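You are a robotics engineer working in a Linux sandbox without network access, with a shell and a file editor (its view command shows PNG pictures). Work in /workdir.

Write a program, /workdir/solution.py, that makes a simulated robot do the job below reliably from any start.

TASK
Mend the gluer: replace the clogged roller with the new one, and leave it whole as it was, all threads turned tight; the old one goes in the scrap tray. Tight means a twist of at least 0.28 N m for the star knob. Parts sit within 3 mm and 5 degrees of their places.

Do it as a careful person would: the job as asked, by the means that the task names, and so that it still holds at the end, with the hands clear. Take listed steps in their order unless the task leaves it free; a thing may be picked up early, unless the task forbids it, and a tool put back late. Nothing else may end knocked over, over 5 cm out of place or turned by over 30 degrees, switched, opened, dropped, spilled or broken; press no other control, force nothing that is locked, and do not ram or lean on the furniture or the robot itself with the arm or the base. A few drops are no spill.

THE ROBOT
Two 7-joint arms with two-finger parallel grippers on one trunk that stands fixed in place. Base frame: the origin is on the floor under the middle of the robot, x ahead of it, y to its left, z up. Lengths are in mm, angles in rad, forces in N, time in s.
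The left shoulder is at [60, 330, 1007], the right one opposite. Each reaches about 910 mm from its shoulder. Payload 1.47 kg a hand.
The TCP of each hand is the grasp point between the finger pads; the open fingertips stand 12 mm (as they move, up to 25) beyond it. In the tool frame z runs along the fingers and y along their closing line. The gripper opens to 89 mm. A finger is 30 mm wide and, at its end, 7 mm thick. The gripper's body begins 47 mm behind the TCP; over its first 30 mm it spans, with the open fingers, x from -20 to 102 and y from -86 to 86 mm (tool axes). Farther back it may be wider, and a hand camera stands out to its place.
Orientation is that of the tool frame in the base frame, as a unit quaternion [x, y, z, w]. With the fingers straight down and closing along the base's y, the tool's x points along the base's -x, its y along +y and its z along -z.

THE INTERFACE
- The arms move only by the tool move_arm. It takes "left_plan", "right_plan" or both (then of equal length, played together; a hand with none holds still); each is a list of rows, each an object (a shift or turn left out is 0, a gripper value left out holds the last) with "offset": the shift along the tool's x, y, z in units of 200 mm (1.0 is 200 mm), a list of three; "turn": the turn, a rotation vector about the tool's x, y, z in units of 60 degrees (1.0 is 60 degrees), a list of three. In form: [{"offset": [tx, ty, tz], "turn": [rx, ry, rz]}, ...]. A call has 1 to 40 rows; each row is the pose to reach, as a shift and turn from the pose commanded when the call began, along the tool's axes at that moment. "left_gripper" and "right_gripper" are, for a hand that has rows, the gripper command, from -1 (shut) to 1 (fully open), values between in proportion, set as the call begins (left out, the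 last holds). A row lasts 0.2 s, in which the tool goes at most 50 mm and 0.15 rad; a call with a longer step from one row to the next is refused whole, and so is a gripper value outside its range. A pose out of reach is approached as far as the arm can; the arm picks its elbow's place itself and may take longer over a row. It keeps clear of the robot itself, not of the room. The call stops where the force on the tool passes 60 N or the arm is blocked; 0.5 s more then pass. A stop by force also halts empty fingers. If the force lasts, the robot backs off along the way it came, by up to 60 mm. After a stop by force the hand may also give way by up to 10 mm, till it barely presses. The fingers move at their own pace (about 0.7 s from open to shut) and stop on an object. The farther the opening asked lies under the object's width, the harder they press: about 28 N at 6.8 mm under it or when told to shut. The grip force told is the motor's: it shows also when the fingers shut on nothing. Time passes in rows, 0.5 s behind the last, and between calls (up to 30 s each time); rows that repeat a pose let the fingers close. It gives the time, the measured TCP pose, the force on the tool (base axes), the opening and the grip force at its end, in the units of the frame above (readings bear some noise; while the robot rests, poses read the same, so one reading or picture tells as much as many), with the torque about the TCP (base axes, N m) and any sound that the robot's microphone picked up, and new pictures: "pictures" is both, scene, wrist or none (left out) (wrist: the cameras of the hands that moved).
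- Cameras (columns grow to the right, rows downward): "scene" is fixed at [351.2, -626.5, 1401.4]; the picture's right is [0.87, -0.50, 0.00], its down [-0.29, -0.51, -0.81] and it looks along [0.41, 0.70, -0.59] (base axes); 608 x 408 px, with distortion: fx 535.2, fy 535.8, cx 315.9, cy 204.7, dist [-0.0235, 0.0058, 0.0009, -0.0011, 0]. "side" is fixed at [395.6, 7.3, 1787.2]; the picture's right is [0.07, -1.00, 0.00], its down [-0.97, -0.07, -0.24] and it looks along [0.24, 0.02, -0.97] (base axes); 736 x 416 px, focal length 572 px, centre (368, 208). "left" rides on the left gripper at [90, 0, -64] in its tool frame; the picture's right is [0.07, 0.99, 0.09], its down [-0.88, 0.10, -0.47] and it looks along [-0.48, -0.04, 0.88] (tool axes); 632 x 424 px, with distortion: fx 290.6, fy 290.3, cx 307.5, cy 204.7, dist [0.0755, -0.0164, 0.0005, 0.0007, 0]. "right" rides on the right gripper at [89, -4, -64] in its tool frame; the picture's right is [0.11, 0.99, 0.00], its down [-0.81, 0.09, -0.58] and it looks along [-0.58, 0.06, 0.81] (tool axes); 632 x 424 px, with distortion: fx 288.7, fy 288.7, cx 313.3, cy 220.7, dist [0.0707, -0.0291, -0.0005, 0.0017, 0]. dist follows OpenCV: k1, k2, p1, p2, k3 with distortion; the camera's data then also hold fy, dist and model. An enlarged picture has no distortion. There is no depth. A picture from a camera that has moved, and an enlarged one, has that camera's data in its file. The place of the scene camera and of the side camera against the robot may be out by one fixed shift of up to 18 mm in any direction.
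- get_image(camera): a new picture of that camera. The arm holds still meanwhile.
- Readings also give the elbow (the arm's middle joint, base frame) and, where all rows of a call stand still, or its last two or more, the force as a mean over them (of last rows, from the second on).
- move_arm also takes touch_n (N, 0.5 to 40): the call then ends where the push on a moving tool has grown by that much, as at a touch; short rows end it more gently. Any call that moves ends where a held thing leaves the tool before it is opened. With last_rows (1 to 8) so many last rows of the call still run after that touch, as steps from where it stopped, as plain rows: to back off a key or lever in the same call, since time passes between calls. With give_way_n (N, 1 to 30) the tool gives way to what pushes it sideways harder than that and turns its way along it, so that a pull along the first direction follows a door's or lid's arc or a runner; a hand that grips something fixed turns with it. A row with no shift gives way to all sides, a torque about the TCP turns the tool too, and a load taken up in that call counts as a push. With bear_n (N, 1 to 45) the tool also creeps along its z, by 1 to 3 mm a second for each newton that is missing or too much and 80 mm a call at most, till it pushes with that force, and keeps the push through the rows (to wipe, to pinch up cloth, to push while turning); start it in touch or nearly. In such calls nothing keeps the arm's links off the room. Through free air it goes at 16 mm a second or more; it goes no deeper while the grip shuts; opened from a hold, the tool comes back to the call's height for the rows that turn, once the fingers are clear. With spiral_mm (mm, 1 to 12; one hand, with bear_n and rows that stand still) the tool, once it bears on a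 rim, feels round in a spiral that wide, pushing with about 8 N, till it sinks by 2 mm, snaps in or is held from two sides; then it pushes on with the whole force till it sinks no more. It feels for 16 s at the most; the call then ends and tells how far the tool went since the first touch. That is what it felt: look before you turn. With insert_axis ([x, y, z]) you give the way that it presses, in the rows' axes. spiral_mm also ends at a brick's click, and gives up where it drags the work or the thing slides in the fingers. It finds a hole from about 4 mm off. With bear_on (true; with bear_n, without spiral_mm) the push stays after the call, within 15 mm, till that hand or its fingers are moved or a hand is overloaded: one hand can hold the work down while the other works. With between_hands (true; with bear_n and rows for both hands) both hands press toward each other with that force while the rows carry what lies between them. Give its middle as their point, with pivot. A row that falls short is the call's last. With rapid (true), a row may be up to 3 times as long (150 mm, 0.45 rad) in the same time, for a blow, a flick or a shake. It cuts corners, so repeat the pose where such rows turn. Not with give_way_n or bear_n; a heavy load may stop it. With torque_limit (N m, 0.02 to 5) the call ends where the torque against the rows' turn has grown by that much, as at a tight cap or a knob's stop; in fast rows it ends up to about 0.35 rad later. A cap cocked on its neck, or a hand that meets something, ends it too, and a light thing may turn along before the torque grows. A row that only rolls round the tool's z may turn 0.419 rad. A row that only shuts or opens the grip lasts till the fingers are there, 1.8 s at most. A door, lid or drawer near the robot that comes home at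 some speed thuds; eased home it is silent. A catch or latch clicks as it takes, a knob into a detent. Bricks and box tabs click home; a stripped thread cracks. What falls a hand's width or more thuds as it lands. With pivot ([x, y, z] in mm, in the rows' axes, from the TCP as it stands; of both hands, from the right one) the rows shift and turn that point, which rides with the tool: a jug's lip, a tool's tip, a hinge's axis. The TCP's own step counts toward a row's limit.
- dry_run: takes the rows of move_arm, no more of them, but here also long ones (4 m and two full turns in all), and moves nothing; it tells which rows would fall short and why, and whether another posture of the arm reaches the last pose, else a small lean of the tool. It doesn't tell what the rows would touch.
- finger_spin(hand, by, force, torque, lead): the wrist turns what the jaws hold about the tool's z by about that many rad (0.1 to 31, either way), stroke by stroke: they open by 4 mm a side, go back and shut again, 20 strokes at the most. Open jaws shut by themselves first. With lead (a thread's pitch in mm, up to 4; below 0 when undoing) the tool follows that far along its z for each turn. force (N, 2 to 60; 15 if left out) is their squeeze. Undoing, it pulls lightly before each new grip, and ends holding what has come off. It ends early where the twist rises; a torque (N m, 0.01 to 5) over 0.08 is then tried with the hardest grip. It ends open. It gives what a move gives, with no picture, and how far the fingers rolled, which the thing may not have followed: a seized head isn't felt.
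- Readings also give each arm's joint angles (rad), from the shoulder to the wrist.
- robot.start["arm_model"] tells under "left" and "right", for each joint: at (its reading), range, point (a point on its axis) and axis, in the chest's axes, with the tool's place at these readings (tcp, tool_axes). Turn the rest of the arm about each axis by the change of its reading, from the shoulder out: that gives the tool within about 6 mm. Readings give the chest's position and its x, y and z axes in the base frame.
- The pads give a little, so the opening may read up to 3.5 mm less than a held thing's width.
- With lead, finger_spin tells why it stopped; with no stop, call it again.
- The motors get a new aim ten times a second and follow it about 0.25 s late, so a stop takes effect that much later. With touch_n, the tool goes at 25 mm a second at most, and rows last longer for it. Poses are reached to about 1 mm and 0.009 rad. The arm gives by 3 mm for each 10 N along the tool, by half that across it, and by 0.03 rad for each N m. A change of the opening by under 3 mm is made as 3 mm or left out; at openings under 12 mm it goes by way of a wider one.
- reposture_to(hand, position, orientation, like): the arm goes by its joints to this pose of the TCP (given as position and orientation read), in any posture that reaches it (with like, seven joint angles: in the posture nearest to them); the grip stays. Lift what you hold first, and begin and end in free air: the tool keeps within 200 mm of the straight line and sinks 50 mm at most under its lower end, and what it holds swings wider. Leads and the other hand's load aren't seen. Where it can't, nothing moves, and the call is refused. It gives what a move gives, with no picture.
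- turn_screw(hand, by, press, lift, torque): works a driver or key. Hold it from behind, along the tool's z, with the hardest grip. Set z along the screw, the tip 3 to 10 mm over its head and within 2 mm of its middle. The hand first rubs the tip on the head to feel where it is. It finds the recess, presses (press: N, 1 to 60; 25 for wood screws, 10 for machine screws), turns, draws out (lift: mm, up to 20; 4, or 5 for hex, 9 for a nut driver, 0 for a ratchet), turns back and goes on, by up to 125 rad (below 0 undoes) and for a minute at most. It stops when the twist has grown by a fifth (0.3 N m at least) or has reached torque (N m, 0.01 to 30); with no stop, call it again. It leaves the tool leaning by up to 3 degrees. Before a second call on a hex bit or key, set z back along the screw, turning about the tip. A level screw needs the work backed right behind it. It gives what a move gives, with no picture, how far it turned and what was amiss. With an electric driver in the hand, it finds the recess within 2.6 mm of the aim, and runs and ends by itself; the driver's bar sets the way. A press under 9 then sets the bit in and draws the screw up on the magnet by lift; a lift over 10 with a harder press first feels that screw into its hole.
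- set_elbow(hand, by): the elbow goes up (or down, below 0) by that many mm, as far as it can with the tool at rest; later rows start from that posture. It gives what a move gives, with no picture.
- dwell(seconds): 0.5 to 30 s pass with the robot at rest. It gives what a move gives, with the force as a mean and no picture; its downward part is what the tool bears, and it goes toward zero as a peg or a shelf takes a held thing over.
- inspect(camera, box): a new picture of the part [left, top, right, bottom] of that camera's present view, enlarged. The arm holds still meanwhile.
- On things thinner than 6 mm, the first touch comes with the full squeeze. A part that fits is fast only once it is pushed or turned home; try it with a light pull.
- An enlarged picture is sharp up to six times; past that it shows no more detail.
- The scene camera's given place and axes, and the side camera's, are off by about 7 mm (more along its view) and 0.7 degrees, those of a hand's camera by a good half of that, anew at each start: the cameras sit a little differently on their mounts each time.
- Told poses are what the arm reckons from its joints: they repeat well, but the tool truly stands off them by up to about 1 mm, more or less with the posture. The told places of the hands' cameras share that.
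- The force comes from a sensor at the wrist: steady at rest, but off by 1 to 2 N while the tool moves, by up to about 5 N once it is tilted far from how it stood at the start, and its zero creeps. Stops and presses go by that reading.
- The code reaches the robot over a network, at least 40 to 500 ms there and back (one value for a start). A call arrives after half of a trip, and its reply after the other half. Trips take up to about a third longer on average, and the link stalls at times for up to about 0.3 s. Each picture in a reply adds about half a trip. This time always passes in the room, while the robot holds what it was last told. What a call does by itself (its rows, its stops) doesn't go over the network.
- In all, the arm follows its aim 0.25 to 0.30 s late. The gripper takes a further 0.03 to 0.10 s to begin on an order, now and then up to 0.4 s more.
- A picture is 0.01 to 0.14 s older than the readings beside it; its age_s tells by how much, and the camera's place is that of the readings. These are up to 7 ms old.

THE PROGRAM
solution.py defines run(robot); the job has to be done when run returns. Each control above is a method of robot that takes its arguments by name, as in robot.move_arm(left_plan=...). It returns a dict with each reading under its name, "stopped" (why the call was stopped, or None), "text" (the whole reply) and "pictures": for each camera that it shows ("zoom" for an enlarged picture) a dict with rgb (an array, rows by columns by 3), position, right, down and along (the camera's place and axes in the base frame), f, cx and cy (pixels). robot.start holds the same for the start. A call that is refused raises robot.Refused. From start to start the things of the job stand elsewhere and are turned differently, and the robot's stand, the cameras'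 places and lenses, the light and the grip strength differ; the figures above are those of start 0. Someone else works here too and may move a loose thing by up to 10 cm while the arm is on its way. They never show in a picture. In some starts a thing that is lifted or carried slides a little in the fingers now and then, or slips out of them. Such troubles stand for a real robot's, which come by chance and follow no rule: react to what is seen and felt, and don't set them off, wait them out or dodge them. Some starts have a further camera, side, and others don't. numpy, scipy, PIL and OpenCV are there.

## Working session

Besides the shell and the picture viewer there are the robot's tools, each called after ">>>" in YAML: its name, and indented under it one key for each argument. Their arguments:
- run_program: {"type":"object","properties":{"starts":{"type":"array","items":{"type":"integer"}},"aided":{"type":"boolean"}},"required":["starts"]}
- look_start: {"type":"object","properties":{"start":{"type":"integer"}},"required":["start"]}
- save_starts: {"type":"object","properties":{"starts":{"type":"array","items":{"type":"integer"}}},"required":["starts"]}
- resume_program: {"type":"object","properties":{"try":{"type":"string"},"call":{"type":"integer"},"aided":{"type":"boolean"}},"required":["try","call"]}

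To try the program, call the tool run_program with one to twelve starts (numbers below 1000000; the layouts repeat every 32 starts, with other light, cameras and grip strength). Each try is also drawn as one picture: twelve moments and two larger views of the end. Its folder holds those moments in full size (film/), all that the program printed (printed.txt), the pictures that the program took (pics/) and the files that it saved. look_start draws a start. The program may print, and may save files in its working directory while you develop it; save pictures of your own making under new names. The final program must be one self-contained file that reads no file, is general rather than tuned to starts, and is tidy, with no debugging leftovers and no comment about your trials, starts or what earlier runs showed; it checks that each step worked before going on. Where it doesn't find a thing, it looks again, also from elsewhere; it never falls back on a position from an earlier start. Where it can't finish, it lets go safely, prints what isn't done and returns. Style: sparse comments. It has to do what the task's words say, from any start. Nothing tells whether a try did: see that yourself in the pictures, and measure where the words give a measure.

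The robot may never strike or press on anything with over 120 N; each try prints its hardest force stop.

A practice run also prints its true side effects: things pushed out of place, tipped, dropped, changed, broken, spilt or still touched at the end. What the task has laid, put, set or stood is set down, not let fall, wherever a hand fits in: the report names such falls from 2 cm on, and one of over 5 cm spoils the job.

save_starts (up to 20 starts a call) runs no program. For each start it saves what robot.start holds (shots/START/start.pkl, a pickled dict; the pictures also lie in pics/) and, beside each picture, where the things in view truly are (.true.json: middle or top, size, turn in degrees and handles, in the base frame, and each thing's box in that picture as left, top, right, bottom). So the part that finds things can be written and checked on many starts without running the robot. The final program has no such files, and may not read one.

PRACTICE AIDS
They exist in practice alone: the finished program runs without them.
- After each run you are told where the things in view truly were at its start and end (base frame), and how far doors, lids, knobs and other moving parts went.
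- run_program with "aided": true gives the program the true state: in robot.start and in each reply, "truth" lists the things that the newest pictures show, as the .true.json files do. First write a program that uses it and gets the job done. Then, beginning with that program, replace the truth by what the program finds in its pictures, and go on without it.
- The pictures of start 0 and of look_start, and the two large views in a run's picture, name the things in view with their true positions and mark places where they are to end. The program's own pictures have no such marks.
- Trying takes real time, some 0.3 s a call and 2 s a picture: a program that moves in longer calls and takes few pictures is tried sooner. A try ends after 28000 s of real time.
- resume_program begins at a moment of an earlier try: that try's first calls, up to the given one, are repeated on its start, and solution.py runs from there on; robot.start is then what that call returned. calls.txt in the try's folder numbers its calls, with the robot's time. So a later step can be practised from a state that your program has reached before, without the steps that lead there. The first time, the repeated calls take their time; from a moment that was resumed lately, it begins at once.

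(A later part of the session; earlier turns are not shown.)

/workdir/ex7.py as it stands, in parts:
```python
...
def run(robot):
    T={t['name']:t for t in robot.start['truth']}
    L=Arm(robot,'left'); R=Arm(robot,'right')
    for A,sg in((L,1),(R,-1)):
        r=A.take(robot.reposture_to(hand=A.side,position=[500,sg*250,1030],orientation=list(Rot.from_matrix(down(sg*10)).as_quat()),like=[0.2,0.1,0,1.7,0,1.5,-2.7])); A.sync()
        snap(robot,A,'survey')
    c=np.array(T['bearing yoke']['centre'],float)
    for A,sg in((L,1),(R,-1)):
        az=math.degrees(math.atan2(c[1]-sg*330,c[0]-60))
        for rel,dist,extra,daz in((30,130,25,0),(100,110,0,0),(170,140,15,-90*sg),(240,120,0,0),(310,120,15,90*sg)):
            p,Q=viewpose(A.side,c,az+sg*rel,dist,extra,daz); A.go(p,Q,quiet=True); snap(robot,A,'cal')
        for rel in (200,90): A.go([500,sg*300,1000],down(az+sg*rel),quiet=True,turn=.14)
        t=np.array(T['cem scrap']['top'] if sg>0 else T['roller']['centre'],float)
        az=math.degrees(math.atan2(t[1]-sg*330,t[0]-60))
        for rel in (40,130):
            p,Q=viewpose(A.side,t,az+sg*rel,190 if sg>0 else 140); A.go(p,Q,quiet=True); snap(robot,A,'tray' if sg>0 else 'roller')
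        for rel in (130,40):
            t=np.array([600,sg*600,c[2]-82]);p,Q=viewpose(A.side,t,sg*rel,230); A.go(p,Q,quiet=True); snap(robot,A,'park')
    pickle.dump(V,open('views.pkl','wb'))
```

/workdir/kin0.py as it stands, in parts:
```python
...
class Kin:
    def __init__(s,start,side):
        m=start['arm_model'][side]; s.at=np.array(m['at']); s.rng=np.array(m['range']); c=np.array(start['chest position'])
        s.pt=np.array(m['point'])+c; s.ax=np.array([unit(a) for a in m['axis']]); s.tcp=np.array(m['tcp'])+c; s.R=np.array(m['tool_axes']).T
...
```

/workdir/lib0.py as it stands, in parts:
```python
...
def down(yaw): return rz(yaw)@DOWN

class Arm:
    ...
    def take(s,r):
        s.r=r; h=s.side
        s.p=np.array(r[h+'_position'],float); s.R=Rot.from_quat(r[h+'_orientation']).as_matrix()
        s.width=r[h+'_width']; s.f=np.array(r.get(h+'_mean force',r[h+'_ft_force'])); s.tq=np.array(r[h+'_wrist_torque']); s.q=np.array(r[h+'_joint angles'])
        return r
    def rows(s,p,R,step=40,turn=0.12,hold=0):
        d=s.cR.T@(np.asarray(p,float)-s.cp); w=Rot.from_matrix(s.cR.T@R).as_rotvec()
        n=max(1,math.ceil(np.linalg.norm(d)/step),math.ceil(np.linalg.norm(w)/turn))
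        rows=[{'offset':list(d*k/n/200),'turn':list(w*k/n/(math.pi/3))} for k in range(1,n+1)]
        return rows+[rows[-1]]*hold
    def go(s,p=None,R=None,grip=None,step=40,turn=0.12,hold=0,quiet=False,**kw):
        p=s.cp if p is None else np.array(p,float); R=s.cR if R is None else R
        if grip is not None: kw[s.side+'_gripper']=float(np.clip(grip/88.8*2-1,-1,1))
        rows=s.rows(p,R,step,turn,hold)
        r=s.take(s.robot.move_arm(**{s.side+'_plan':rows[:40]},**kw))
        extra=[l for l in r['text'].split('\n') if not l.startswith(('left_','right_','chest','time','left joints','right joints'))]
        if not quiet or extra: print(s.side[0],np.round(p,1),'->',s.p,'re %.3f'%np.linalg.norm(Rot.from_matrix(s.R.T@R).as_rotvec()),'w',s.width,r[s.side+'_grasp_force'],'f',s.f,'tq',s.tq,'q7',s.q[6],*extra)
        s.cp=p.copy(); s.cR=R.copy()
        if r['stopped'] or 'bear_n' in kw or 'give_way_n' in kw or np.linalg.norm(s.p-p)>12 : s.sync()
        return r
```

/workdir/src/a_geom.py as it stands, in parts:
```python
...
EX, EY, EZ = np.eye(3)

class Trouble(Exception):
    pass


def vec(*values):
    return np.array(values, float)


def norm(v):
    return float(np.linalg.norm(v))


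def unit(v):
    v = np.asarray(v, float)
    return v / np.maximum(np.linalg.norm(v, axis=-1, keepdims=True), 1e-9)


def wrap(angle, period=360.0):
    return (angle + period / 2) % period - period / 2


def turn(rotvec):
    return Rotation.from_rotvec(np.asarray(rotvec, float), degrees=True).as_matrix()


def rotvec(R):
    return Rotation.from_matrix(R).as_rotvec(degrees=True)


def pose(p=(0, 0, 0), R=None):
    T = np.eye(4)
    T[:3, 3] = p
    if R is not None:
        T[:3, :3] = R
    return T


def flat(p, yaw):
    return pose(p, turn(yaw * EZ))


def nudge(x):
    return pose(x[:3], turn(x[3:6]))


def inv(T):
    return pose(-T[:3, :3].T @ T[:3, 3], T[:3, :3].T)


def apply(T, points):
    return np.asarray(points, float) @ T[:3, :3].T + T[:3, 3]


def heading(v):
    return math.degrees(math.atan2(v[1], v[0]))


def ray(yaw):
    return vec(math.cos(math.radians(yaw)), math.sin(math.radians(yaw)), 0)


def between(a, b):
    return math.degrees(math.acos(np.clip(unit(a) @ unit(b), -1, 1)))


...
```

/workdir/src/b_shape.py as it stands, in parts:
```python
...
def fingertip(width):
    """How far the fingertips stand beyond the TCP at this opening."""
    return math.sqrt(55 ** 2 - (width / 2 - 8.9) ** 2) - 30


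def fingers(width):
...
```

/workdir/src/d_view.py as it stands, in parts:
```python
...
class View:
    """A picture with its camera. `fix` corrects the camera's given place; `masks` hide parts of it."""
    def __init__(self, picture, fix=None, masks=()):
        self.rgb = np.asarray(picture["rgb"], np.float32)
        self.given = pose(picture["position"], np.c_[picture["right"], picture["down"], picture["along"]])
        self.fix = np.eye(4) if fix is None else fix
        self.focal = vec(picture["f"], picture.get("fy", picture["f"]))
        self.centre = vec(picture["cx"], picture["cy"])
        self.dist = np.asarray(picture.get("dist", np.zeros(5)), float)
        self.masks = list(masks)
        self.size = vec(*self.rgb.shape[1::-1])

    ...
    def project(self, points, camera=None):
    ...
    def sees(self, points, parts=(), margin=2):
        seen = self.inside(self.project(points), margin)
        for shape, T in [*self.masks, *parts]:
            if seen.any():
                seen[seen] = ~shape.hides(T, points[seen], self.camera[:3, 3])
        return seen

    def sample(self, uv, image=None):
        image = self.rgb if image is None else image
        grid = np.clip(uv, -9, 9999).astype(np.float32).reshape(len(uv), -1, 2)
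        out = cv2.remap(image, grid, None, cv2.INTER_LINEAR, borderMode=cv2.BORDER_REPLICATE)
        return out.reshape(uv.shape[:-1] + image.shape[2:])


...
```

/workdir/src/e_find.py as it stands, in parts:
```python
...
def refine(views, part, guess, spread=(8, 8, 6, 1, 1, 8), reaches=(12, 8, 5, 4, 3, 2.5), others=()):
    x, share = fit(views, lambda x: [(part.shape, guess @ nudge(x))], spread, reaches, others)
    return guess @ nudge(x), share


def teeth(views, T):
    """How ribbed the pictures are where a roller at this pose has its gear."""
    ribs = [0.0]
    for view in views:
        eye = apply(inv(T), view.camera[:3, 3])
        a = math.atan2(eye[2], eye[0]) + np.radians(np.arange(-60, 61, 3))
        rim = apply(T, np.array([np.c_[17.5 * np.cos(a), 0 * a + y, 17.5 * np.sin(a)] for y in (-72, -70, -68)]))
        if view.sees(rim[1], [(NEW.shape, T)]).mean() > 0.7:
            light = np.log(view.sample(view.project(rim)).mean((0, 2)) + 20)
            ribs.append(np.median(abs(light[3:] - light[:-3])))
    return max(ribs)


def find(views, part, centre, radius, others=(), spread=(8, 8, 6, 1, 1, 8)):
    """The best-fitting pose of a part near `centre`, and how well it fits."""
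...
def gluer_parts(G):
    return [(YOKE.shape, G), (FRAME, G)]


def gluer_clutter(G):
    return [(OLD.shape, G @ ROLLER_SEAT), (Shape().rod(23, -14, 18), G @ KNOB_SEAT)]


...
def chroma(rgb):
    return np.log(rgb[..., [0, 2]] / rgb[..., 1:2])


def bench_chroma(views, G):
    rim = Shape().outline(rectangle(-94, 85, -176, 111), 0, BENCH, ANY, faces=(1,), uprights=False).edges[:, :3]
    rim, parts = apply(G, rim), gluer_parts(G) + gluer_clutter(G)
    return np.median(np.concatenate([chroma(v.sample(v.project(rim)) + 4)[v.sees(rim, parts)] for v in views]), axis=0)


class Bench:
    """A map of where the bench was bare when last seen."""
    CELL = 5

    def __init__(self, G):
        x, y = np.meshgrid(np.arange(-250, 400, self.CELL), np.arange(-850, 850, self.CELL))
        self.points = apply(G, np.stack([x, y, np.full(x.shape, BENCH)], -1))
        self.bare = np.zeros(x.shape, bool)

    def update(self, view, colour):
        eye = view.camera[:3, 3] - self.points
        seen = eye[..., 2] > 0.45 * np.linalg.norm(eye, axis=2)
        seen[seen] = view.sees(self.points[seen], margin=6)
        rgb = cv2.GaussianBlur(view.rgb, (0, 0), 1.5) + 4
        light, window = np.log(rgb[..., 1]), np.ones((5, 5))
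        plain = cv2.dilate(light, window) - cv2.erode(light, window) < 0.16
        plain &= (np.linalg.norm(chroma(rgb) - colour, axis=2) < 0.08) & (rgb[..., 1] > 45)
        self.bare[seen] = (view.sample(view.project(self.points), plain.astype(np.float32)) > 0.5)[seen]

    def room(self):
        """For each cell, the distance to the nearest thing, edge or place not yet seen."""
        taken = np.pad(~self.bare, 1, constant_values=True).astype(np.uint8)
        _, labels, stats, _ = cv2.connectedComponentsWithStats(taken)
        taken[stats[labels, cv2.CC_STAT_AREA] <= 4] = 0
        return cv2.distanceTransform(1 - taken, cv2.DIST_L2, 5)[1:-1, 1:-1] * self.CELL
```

View /workdir/v/a.png

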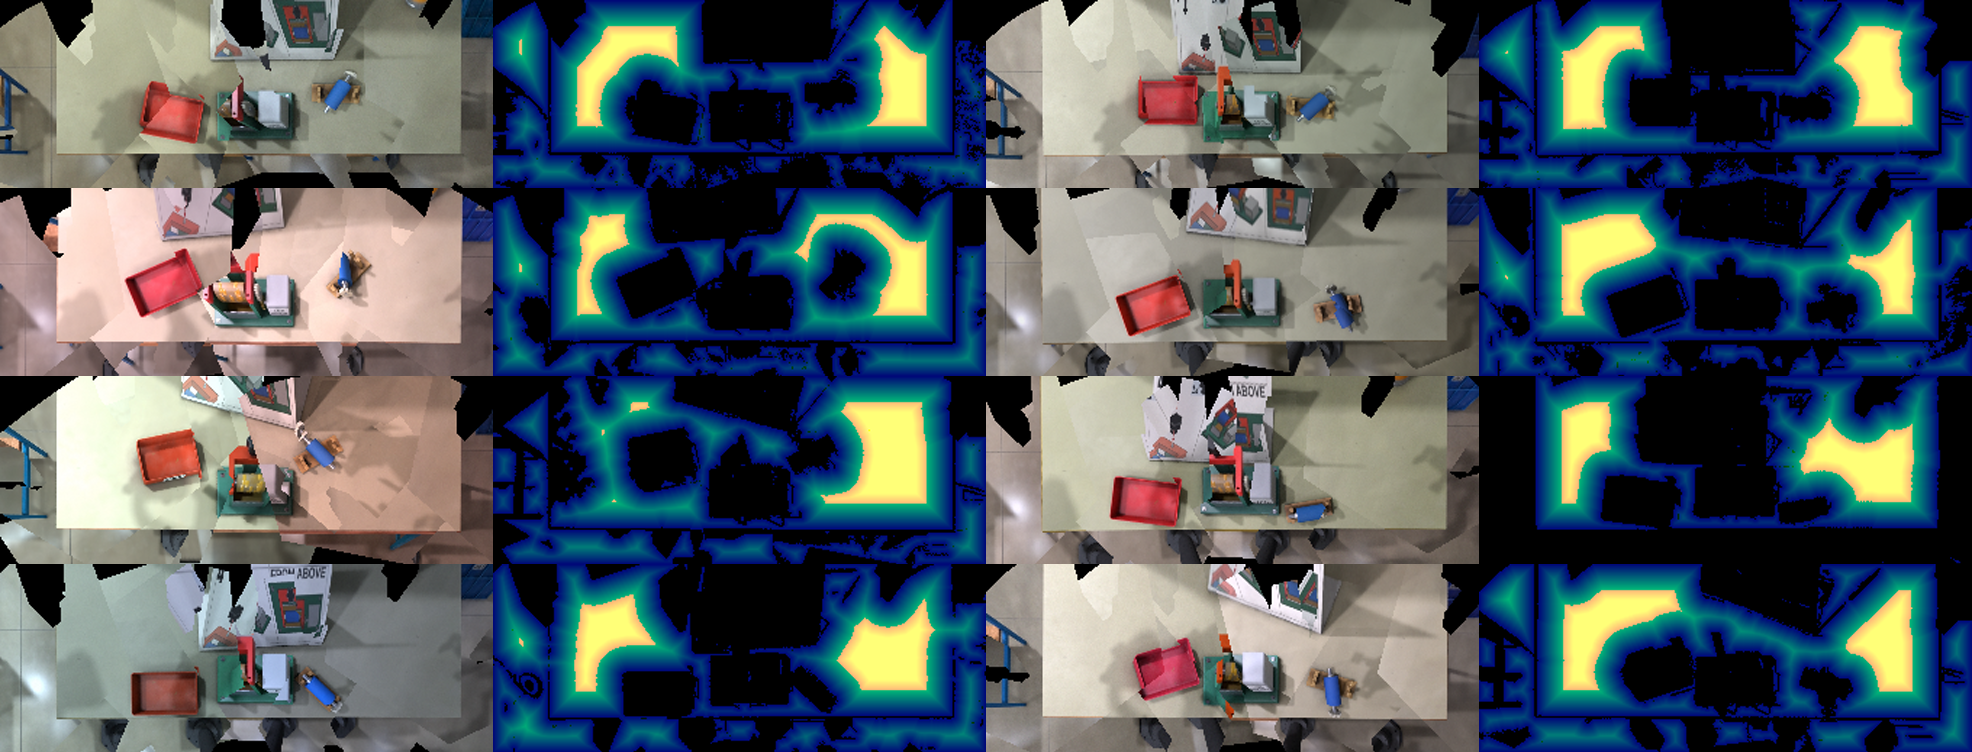

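```bash
cd /workdir && python3 - <<'E'
s=open('src/e_find.py').read()
a=s.index("class Bench:")
s=s[:a]+'''class Bench:
    """A map of where the bench was bare when last seen."""
    CELL = 5

    def __init__(self, G):
        x, y = np.meshgrid(np.arange(-250, 400, self.CELL), np.arange(-850, 850, self.CELL))
        self.points = apply(G, np.stack([x, y, np.full(x.shape, BENCH)], -1))
        self.by_gluer = (x > -105) & (x < 110) & (y > -210) & (y < 145)
        self.front = x < 100
        self.bare = np.zeros(x.shape, bool)

    def update(self, view, colour):
        eye = view.camera[:3, 3] - self.points
        seen = eye[..., 2] > 0.45 * np.linalg.norm(eye, axis=2)
        seen[seen] = view.sees(self.points[seen], margin=6)
        rgb = cv2.GaussianBlur(view.rgb, (0, 0), 1.5) + 4
        light, window = np.log(rgb[..., 1]), np.ones((5, 5))
        plain = (cv2.dilate(light, window) - cv2.erode(light, window) < 0.16) & (rgb[..., 1] > 45)
        plain &= np.linalg.norm(chroma(rgb) - colour, axis=2) < np.where(rgb.max(2) > 245, 0.25, 0.11)
        self.bare[seen] = (view.sample(view.project(self.points), plain.astype(np.float32)) > 0.5)[seen]

    def room(self):
        """For each cell of the bench, the distance to the nearest thing, edge or place not yet seen."""
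        taken = np.pad(~self.bare, 1, constant_values=True).astype(np.uint8)
        _, labels, stats, _ = cv2.connectedComponentsWithStats(taken)
        taken[stats[labels, cv2.CC_STAT_AREA] <= 4] = 0
        room = cv2.distanceTransform(1 - taken, cv2.DIST_L2, 5)[1:-1, 1:-1] * self.CELL
        _, labels = cv2.connectedComponents((room > 9).astype(np.uint8))
        return room * (np.isin(labels, labels[self.by_gluer]) & (labels > 0))
'''
open('src/e_find.py','w').write(s)
s=open('src/a_geom.py').read()
s=s.replace('''class Trouble(Exception):
    pass
''','''class Trouble(Exception):
    pass


class Slipped(Trouble):
    pass
''').replace('''def inv(T):''','''def tilt(axis, angle):
    return pose(R=turn(angle * axis))


def shifted(T, by):
    return pose(by) @ T


def inv(T):''')
open('src/a_geom.py','w').write(s)
E
cat > src/f_arm.py <<'E'
# ---------------------------------------------------------------- the arms

DOWN = pose(R=np.diag([-1.0, 1.0, -1.0]))
WIDEST = 88.8


class Arm:
    """One arm. `aim` follows the commanded pose, from which the robot counts its rows."""

    def __init__(self, robot, side):
        self.robot, self.side = robot, side
        self.sign = 1 if side == "left" else -1
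        self.shoulder = vec(*robot.start["chest position"]) + (60, 330 * self.sign, 0)
        self.fix, self.gluer, self.bench_colour = np.eye(4), None, None
        self.load, self.hold = None, None
        self.read(robot.start)
        self.aim = self.pose

    def read(self, reply):
        own = {key[len(self.side) + 1:]: value for key, value in reply.items() if key.startswith(self.side + "_")}
        self.pose = pose(own["position"], Rotation.from_quat(own["orientation"]).as_matrix())
        self.force = vec(*own.get("mean force", own["ft_force"]))
        self.torque = vec(*own["wrist_torque"])
        self.width, self.stopped = own["width"], reply.get("stopped")
        return reply

    def azimuth(self, point):
        return heading(point - self.shoulder)

    def split(self, T):
        """Position, lean and yaw; the yaw is counted within the wrist's own range."""
        lean = unit(np.cross(-EZ, T[:3, 2])) * between(-EZ, T[:3, 2])
        yaw, azimuth = heading(-turn(-lean) @ T[:3, 0]), self.azimuth(T[:3, 3])
        return np.r_[T[:3, 3], lean, azimuth + self.sign * (self.sign * (yaw - azimuth) % 360)]

    def roll(self, T):
        return abs(self.split(T)[6] - self.azimuth(T[:3, 3]))

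    def stretch(self, T):
        """The distance from the shoulder to the wrist with the tool at this pose."""
        d = self.shoulder - T[:3, 3] + 247 * T[:3, 2]
        along = d @ T[:3, 2]
        return math.hypot(norm(d - along * T[:3, 2]) - 76, along)

    def reaches(self, T):
        if not 280 < self.stretch(T) < 630 or self.stretch(self.overhead(T)) > 642:
            return False
        return 22 < self.roll(T) < 338

    def overhead(self, T):
        """The same pose, raised to where the hand and its load clear the gluer."""
        return shifted(T, max(0, self.gluer[2, 3] + 85 - T[2, 3]) * EZ)

    def vantage(self, point, roll, distance, lean=0, aside=0):
        """A pose from which the camera looks at a point."""
        azimuth = self.azimuth(point)
        for extra in range(0, 60, 2):
            T = tilt(ray(azimuth + aside - 90), lean) @ tilt(ray(azimuth - 90), extra)
            T = shifted(T @ tilt(EZ, azimuth + self.sign * roll) @ DOWN @ pose(-distance * EZ), point)
            if self.stretch(T) < 620:
                break
        return T

    def play(self, poses, opening=None, **options):
        steps = [inv(self.aim) @ T for T in poses]
        options[self.side + "_plan"] = [
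            {"offset": (T[:3, 3] / 200).tolist(), "turn": (rotvec(T[:3, :3]) / 60).tolist()} for T in steps]
        if opening is not None:
            options[self.side + "_gripper"] = float(np.clip(opening / WIDEST * 2 - 1, -1, 1))
        reply = self.read(self.robot.move_arm(**options))
        self.aim = self.pose if self.stopped else poses[-1]
        if self.load:
            self.load.pose = self.pose @ self.hold
            if self.width < self.load.width - 9:
                part, self.load, self.aim = self.load, None, self.pose
                raise Slipped(f"the {part.name} slipped out of the fingers")
        return reply

    def path(self, goal, step, turn_step=7.0):
        a, b = self.split(self.aim), self.split(goal)
        count = math.ceil(max(norm((b - a)[:3]) / step, (norm((b - a)[3:6]) + abs((b - a)[6])) / turn_step, 1))
        return [pose(x[:3], turn(x[3:6]) @ turn(x[6] * EZ)) @ DOWN for x in np.linspace(a, b, count + 1)[1:]]

    def move(self, goal, opening=None, step=40.0):
        """Moves through free air."""
        poses = self.path(goal, min(step, 30) if self.load else step)
        for i in range(0, len(poses), 24):
            self.play(poses[i:i + 24], opening)
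            if self.stopped:
                raise Trouble(f"the {self.side} arm was stopped on its way ({self.stopped})")
        self.aim = self.pose

    def travel(self, goal, opening=None):
        if norm((goal - self.aim)[:2, 3]) > 30 or abs(self.split(goal)[6] - self.split(self.aim)[6]) > 20:
            for stop in (self.overhead(self.aim), self.overhead(goal)):
                if norm(stop - self.aim) > 1e-6 and norm(stop - goal) > 1e-6:
                    self.move(stop)
        self.move(goal, opening)

    def settle(self, goal):
        for _ in range(4):
            if self.off(goal) < 0.3:
                return
            self.move(goal)
        if self.off(goal) > 2:
            raise Trouble(f"the {self.side} arm does not reach its pose")

    def off(self, goal):
        error = inv(goal) @ self.pose
        return max(norm(error[:3, 3]), norm(rotvec(error[:3, :3])))

    def lower(self, goal, touch, step=1.5):
        """Goes down to a pose or to the first touch; tells by how much it stays above the pose."""
        poses = self.path(goal, step)
        for i in range(0, len(poses), 40):
            self.play(poses[i:i + 40], touch_n=touch)
            if self.stopped:
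                break
        return self.pose[2, 3] - goal[2, 3]

    def rise(self, by, opening=None):
        self.move(shifted(self.aim, by * EZ), opening, step=12)

    def still(self, rows=3, **options):
        return self.play([self.aim] * rows, **options)

    def shut(self):
        self.still(4, opening=0)

    def release(self, opening):
        self.load = None
        self.still(opening=opening)

    def look(self):
        picture = self.still(1, pictures="wrist")["pictures"][self.side]
        return View(picture, self.fix, [(fingers(self.width), self.pose)])

    def unfold(self, goal):
        """Goes to a pose in the elbow-up posture that leaves all joints room."""
        self.read(self.robot.reposture_to(
            hand=self.side, position=goal[:3, 3].tolist(), like=[0.2, 0.1, 0, 1.7, 0, 1.5, -2.7],
            orientation=Rotation.from_matrix(goal[:3, :3]).as_quat().tolist()))
        self.aim = self.pose

    def retire(self):
        self.travel(flat(self.shoulder + (400, 120 * self.sign, 20), 90 * self.sign) @ DOWN)
E
cat > src/g_job.py <<'E'
# ---------------------------------------------------------------- grasps

def by_size(limit, step):
    return sorted(range(-limit, limit + 1, step), key=abs)


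def grip(part, yaw, lean):
    """The tool's pose in the part's frame, leaning about the closing line so that the pads stay flat."""
    if part is KNOB:
        point, beyond = vec(0, 0, 7), 11
    elif part is YOKE:
        point, beyond = STUD + (15 * abs(math.sin(math.radians(lean))) - 5) * EZ, 0
    else:
        point, beyond = vec(0, 0, 0), 9
    return flat(point, yaw) @ tilt(EY, lean) @ DOWN @ pose((beyond - fingertip(part.width)) * EZ)


def stance(arm, part, T, grasp, most=12):
    """The tool's pose for a part at T, or None where that is out of reach. A roller may be rolled for it."""
    for roll in by_size(most, 2) if part in (OLD, NEW) else (0,):
        tool = T @ tilt(EY, roll) @ grasp
        if arm.reaches(tool):
            return tool
    return None


def strain(arm, tool):
    """Leaning, a low camera, a camera toward the back of the bench and a wound-up wrist all count against a pose."""
    camera = tool[:3, 0]
    return (between(tool[:3, 2], -EZ) + 30 * max(0, -camera[2]) + 3 * (camera @ arm.gluer[:3, 0])
            + max(0, abs(arm.roll(tool) - 180) - 130) / 5)


def best_grasp(arm, part, T, goal=None, shun=()):
    """The easiest tool pose that takes a part at T and, if given, can bring it to `goal`."""
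    options = []
    for yaw in range(0, 360, 60) if part is KNOB else (90, -90):
        for lean in by_size(30, 2):
            grasp = grip(part, yaw, lean)
            tools = [stance(arm, part, T, grasp, 26)] + ([] if goal is None else [stance(arm, part, goal, grasp)])
            if all(tool is not None for tool in tools):
                cost = sum(strain(arm, tool) for tool in tools) + 25 * sum(tools[0][:3, 0] @ x > 0.9 for x in shun)
                options.append((cost, tools[0]))
    return min(options, key=lambda option: option[0])[1] if options else None


def levelled(T):
    """A roller's pose with its z axis turned up."""
    x = unit(np.cross(T[:3, 1], EZ))
    return pose(T[:3, 3], np.c_[x, T[:3, 1], np.cross(x, T[:3, 1])])


def apart(A, B, part):
    """How far two poses of a part lie apart, in mm or degrees, whichever is more."""
    d = inv(A) @ B
    if part in (OLD, NEW):
        return max(norm(d[:3, 3]), between(d[:3, 1], EY))
    return max(norm(d[:3, 3]), between(d[:3, 2], EZ), abs(wrap(heading(d[:3, 0]), part.period)))


# ---------------------------------------------------------------- the job

SURE = 0.58
TRIALS = [(0, 0), (0, 1), (0, -1), (1, 0), (-1, 0), (0, 0), (0, 2), (0, -2), (1, 1), (-1, -1), (1, -1), (-1, 1)]
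TWIST, LEAST_TWIST = 0.5, 0.34


class Job:
    def __init__(self, robot):
        self.left, self.right = self.arms = Arm(robot, "left"), Arm(robot, "right")
        self.main, self.bench, self.stud, self.yoke_seat = None, None, None, None
        for part in (YOKE, KNOB, OLD, NEW, TRAY):
            part.pose = None

    # ------------------------------------------------------------ looking

    def find_gluer(self):
        for arm in self.arms:
            arm.unfold(flat(arm.shoulder + (440, -80 * arm.sign, 23), 10 * arm.sign) @ DOWN)
        for ahead, aside in ((440, -80), (420, -200), (480, 60), (340, -140)):
            for arm in self.arms:
                home = arm.aim
                arm.move(flat(arm.shoulder + (ahead, aside * arm.sign, 23), 10 * arm.sign) @ DOWN)
                G, share = find_gluer(arm.look(), arm.pose[:3, 3] + (140, -100 * arm.sign, -210))
                arm.move(home)
                if share > 0.7:
                    return G
        raise Trouble("the gluer is not in sight")

    def calibrate(self, arm):
        """Measures the gluer and the place of this arm's camera together, from several sides."""
        views = []
        for shift in (0, 25):
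            for roll, distance, lean, aside in ((30, 130, 25, 0), (100, 110, 0, 0), (170, 140, 15, -90),
                                                (240, 120, 0, 0), (305, 120, 15, 90)):
                arm.travel(arm.vantage(arm.gluer[:3, 3], roll + shift, distance, lean, aside * arm.sign), WIDEST)
                views.append(arm.look())
            for lens in (False, True, True):
                G = arm.gluer
                x, share = fit(views, lambda x: gluer_parts(G @ flat(x[:3], x[3])), (10, 10, 10, 5),
                               others=gluer_clutter(G), calibrate=lens)
                arm.gluer, arm.fix = G @ flat(x[:3], x[3]), views[0].fix
            if share > 0.7:
                arm.bench_colour = bench_chroma(views, arm.gluer)
                return views
        raise Trouble("the gluer could not be measured")

    def prepare(self):
        G = self.find_gluer()
        self.bench = Bench(G)
        self.main = min(self.arms, key=lambda arm: norm(apply(G, STUD) - arm.shoulder))
        for arm in self.arms:
            arm.gluer = G
        for arm in sorted(self.arms, key=lambda arm: arm is self.main):
            self.use(arm)
            views = self.calibrate(arm)
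        G = self.main.gluer
        KNOB.pose, share = max((refine(views, KNOB, G @ KNOB_SEAT @ tilt(EZ, yaw), (1, 1, 3, 0.1, 0.1, 15))
                                for yaw in (0, 20, 40)), key=lambda result: result[1])
        if share < SURE:
            raise Trouble("the knob is not on its stud")
        self.scan(self.main)

    def use(self, arm):
        other = self.right if arm is self.left else self.left
        if other.sign * (other.pose[1, 3] - other.shoulder[1]) < 100:
            other.retire()
        return arm

    def look(self, arm):
        view = arm.look()
        mapped = copy.copy(view)
        if arm.load:
            mapped.masks = view.masks + [(arm.load.envelope, arm.load.pose)]
        self.bench.update(mapped, arm.bench_colour)
        return view

    def scan(self, arm):
        """Looks over the bench on this arm's side."""
        for aside, roll in ((260, 110), (520, 130), (520, 50)):
            point = apply(arm.gluer, (0, aside * arm.sign, BENCH))
            arm.travel(arm.vantage(point, roll, 250))
            self.look(arm)

    def surroundings(self, arm, part):
        return [(FRAME, arm.gluer)] + ([(arm.load.envelope, arm.load.pose)] if arm.load not in (None, part) else [])

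    def spot(self, arm, part, views, radius):
        """Updates a part's pose from these views; tells whether it was seen."""
        others = self.surroundings(arm, part)
        turns = (0, 180) if part in (OLD, NEW) else (0,)
        results = [refine(views, part, part.pose @ tilt(EZ, yaw), others=others) for yaw in turns]
        if max(share for _, share in results) < 0.75:
            centre = part.pose[:3, 3]
            for z in {round(centre[2]), round(arm.gluer[2, 3] + BENCH + part.rest + 3)}:
                results.append(find(views, part, np.r_[centre[:2], z], radius, others))
        T, share = max(results, key=lambda result: result[1])
        if share > SURE:
            part.pose = levelled(T) if part in (OLD, NEW) else T
        return share > SURE

    def search(self, arm, part):
        """Looks for a part from above, first where it should be and then round about."""
        last = part.pose[:3, 3].copy()
        for dx, dy in ((0, 0), (0, 150), (0, -150), (-80, 300), (-80, -300)):
            point = np.r_[last[:2] + (dx, dy), arm.gluer[2, 3] + BENCH]
            views = []
            for roll in (50, 140):
                vantage = arm.vantage(point, roll, 220)
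                if between(vantage[:3, 2], -EZ) < 45:
                    arm.travel(vantage, None if arm.load else WIDEST)
                    views.append(self.look(arm))
            if views and self.spot(arm, part, views, 200 + math.hypot(dx, dy)):
                return
        raise Trouble(f"the {part.name} is not in sight")

    def inspect_hold(self, arm):
        """Measures how the part sits in the fingers."""
        view, part = self.look(arm), arm.load
        for reaches in ((6, 4, 3, 2.5), (25, 16, 10, 6, 4, 3, 2.5)):
            x, share = fit([view], lambda x: [(part.shape, arm.pose @ nudge(x) @ arm.hold)],
                           (3, 0.6, 3, 1, 5, 1), reaches)
            if share > SURE:
                arm.hold = nudge(x) @ arm.hold
                break
        part.pose = arm.pose @ arm.hold
        return share > SURE

    # ------------------------------------------------------------ taking and setting down

    def close_on(self, arm, part):
        arm.shut()
        if abs(arm.width - part.width) > 3.5:
            arm.release(part.width + 20)
            arm.rise(50)
            return False
        arm.load, arm.hold = part, inv(arm.pose) @ part.pose
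        return True

    def pick(self, arm, part, goal=None):
        """Takes a loose part in a grasp that can bring it to `goal`, if there is one."""
        dodge, shun = 0.0, []
        for _ in range(12):
            tool = best_grasp(arm, part, part.pose, goal, shun)
            tool = best_grasp(arm, part, part.pose, None, shun) if tool is None else tool
            if tool is None:
                raise Trouble(f"the {part.name} is out of reach")
            planned, grasp = part.pose, inv(part.pose) @ tool @ pose(dodge * EY)
            arm.travel(shifted(planned @ grasp, 55 * EZ), part.width + 16)
            if not self.spot(arm, part, [self.look(arm)], 130):
                self.search(arm, part)
            if apart(planned, part.pose, part) > 5 or arm.off(shifted(planned @ grasp, 55 * EZ)) > 10:
                dodge = 0.0
                continue
            planned, tool = part.pose, part.pose @ grasp
            arm.settle(shifted(tool, 38 * EZ))
            before = arm.torque
            if arm.lower(tool, 4, 2.5) > 3:
                side = (arm.torque - before) @ tool[:3, 0]
                dodge += 2.5 * np.sign(side)
                arm.rise(30)
                continue
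            if self.spot(arm, part, [self.look(arm)], 40) and apart(planned, part.pose, part) < 8:
                if self.close_on(arm, part):
                    arm.rise(45)
                    self.inspect_hold(arm)
                    return
            else:
                arm.rise(50)
        raise Trouble(f"the {part.name} could not be taken")

    def free_place(self, arm, part, grasp, suits=lambda T: True, reserved=None):
        """A pose on bare bench where this grasp can set the part down."""
        points, room = self.bench.points, self.bench.room()
        for T, radius in [(p.pose, p.radius) for p in (KNOB, YOKE) if p is not part and p.pose is not None] + (
                [] if reserved is None else [(reserved, YOKE.radius)]):
            room = np.minimum(room, np.linalg.norm(points[..., :2] - T[:2, 3], axis=2) - radius)
        spare = np.where(self.bench.front, room - part.radius, 0)[::3, ::3]
        points = points[::3, ::3][spare > 0] + part.rest * EZ
        cost = np.linalg.norm(points - arm.shoulder, axis=1) / 8 - np.minimum(spare[spare > 0], 40)
        for point in points[np.argsort(cost)][:150]:
            places = [flat(point, yaw) for yaw in range(0, 360, 15)]
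            places = [(strain(arm, T @ grasp) + abs(arm.roll(T @ grasp) - arm.roll(arm.aim)) / 20, T)
                      for T in places if arm.reaches(T @ grasp)]
            for _, T in sorted(places, key=lambda place: place[0]):
                if suits(T):
                    return T
        return None

    def set_down(self, arm, place, grasp):
        """Lowers the load till it touches and lets go, unless it touches at the wrong height."""
        tool, part = place @ grasp, arm.load
        arm.settle(shifted(tool, 45 * EZ))
        if arm.lower(shifted(tool, 7 * EZ), 4, 4) < 2:
            gap = arm.lower(shifted(tool, -8 * EZ), 3, 1) - 8
            if arm.stopped and abs(gap) < 7:
                arm.release(part.width + 16)
                arm.rise(55)
                return True
        arm.rise(45)
        return False

    def grasp_of(self, arm):
        """The tool's pose in the frame of its load; a roller's frame is rolled so that its x is the closing line."""
        grasp = inv(arm.hold)
        if arm.load in (OLD, NEW):
            grasp = tilt(EY, math.degrees(math.atan2(-grasp[0, 2], grasp[2, 2])) + 180) @ grasp
        return grasp

    def park(self, arm, suits=lambda T: True, reserved=None):
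        part = arm.load
        for _ in range(5):
            place = self.free_place(arm, part, self.grasp_of(arm), suits, reserved)
            if place is None:
                self.scan(arm)
                continue
            arm.travel(arm.overhead(place @ self.grasp_of(arm)))
            self.inspect_hold(arm)
            here = np.linalg.norm(self.bench.points[..., :2] - place[:2, 3], axis=2) < self.bench.CELL
            if self.bench.room()[here].max() > part.radius - 10 and self.set_down(arm, place, self.grasp_of(arm)):
                return
            self.bench.bare[np.linalg.norm(self.bench.points[..., :2] - place[:2, 3], axis=2) < 20] = False
        raise Trouble(f"there is no free place for the {part.name}")

    def persist(self, arm, part, action):
        """Runs an action with a part, and after a slip finds the part and runs it again."""
        for _ in range(5):
            try:
                return action()
            except Slipped:
                arm.move(arm.overhead(arm.aim), part.width + 20)
                self.search(arm, part)
        raise Trouble(f"the {part.name} keeps slipping")
E
echo ok
```

```text
ok
```

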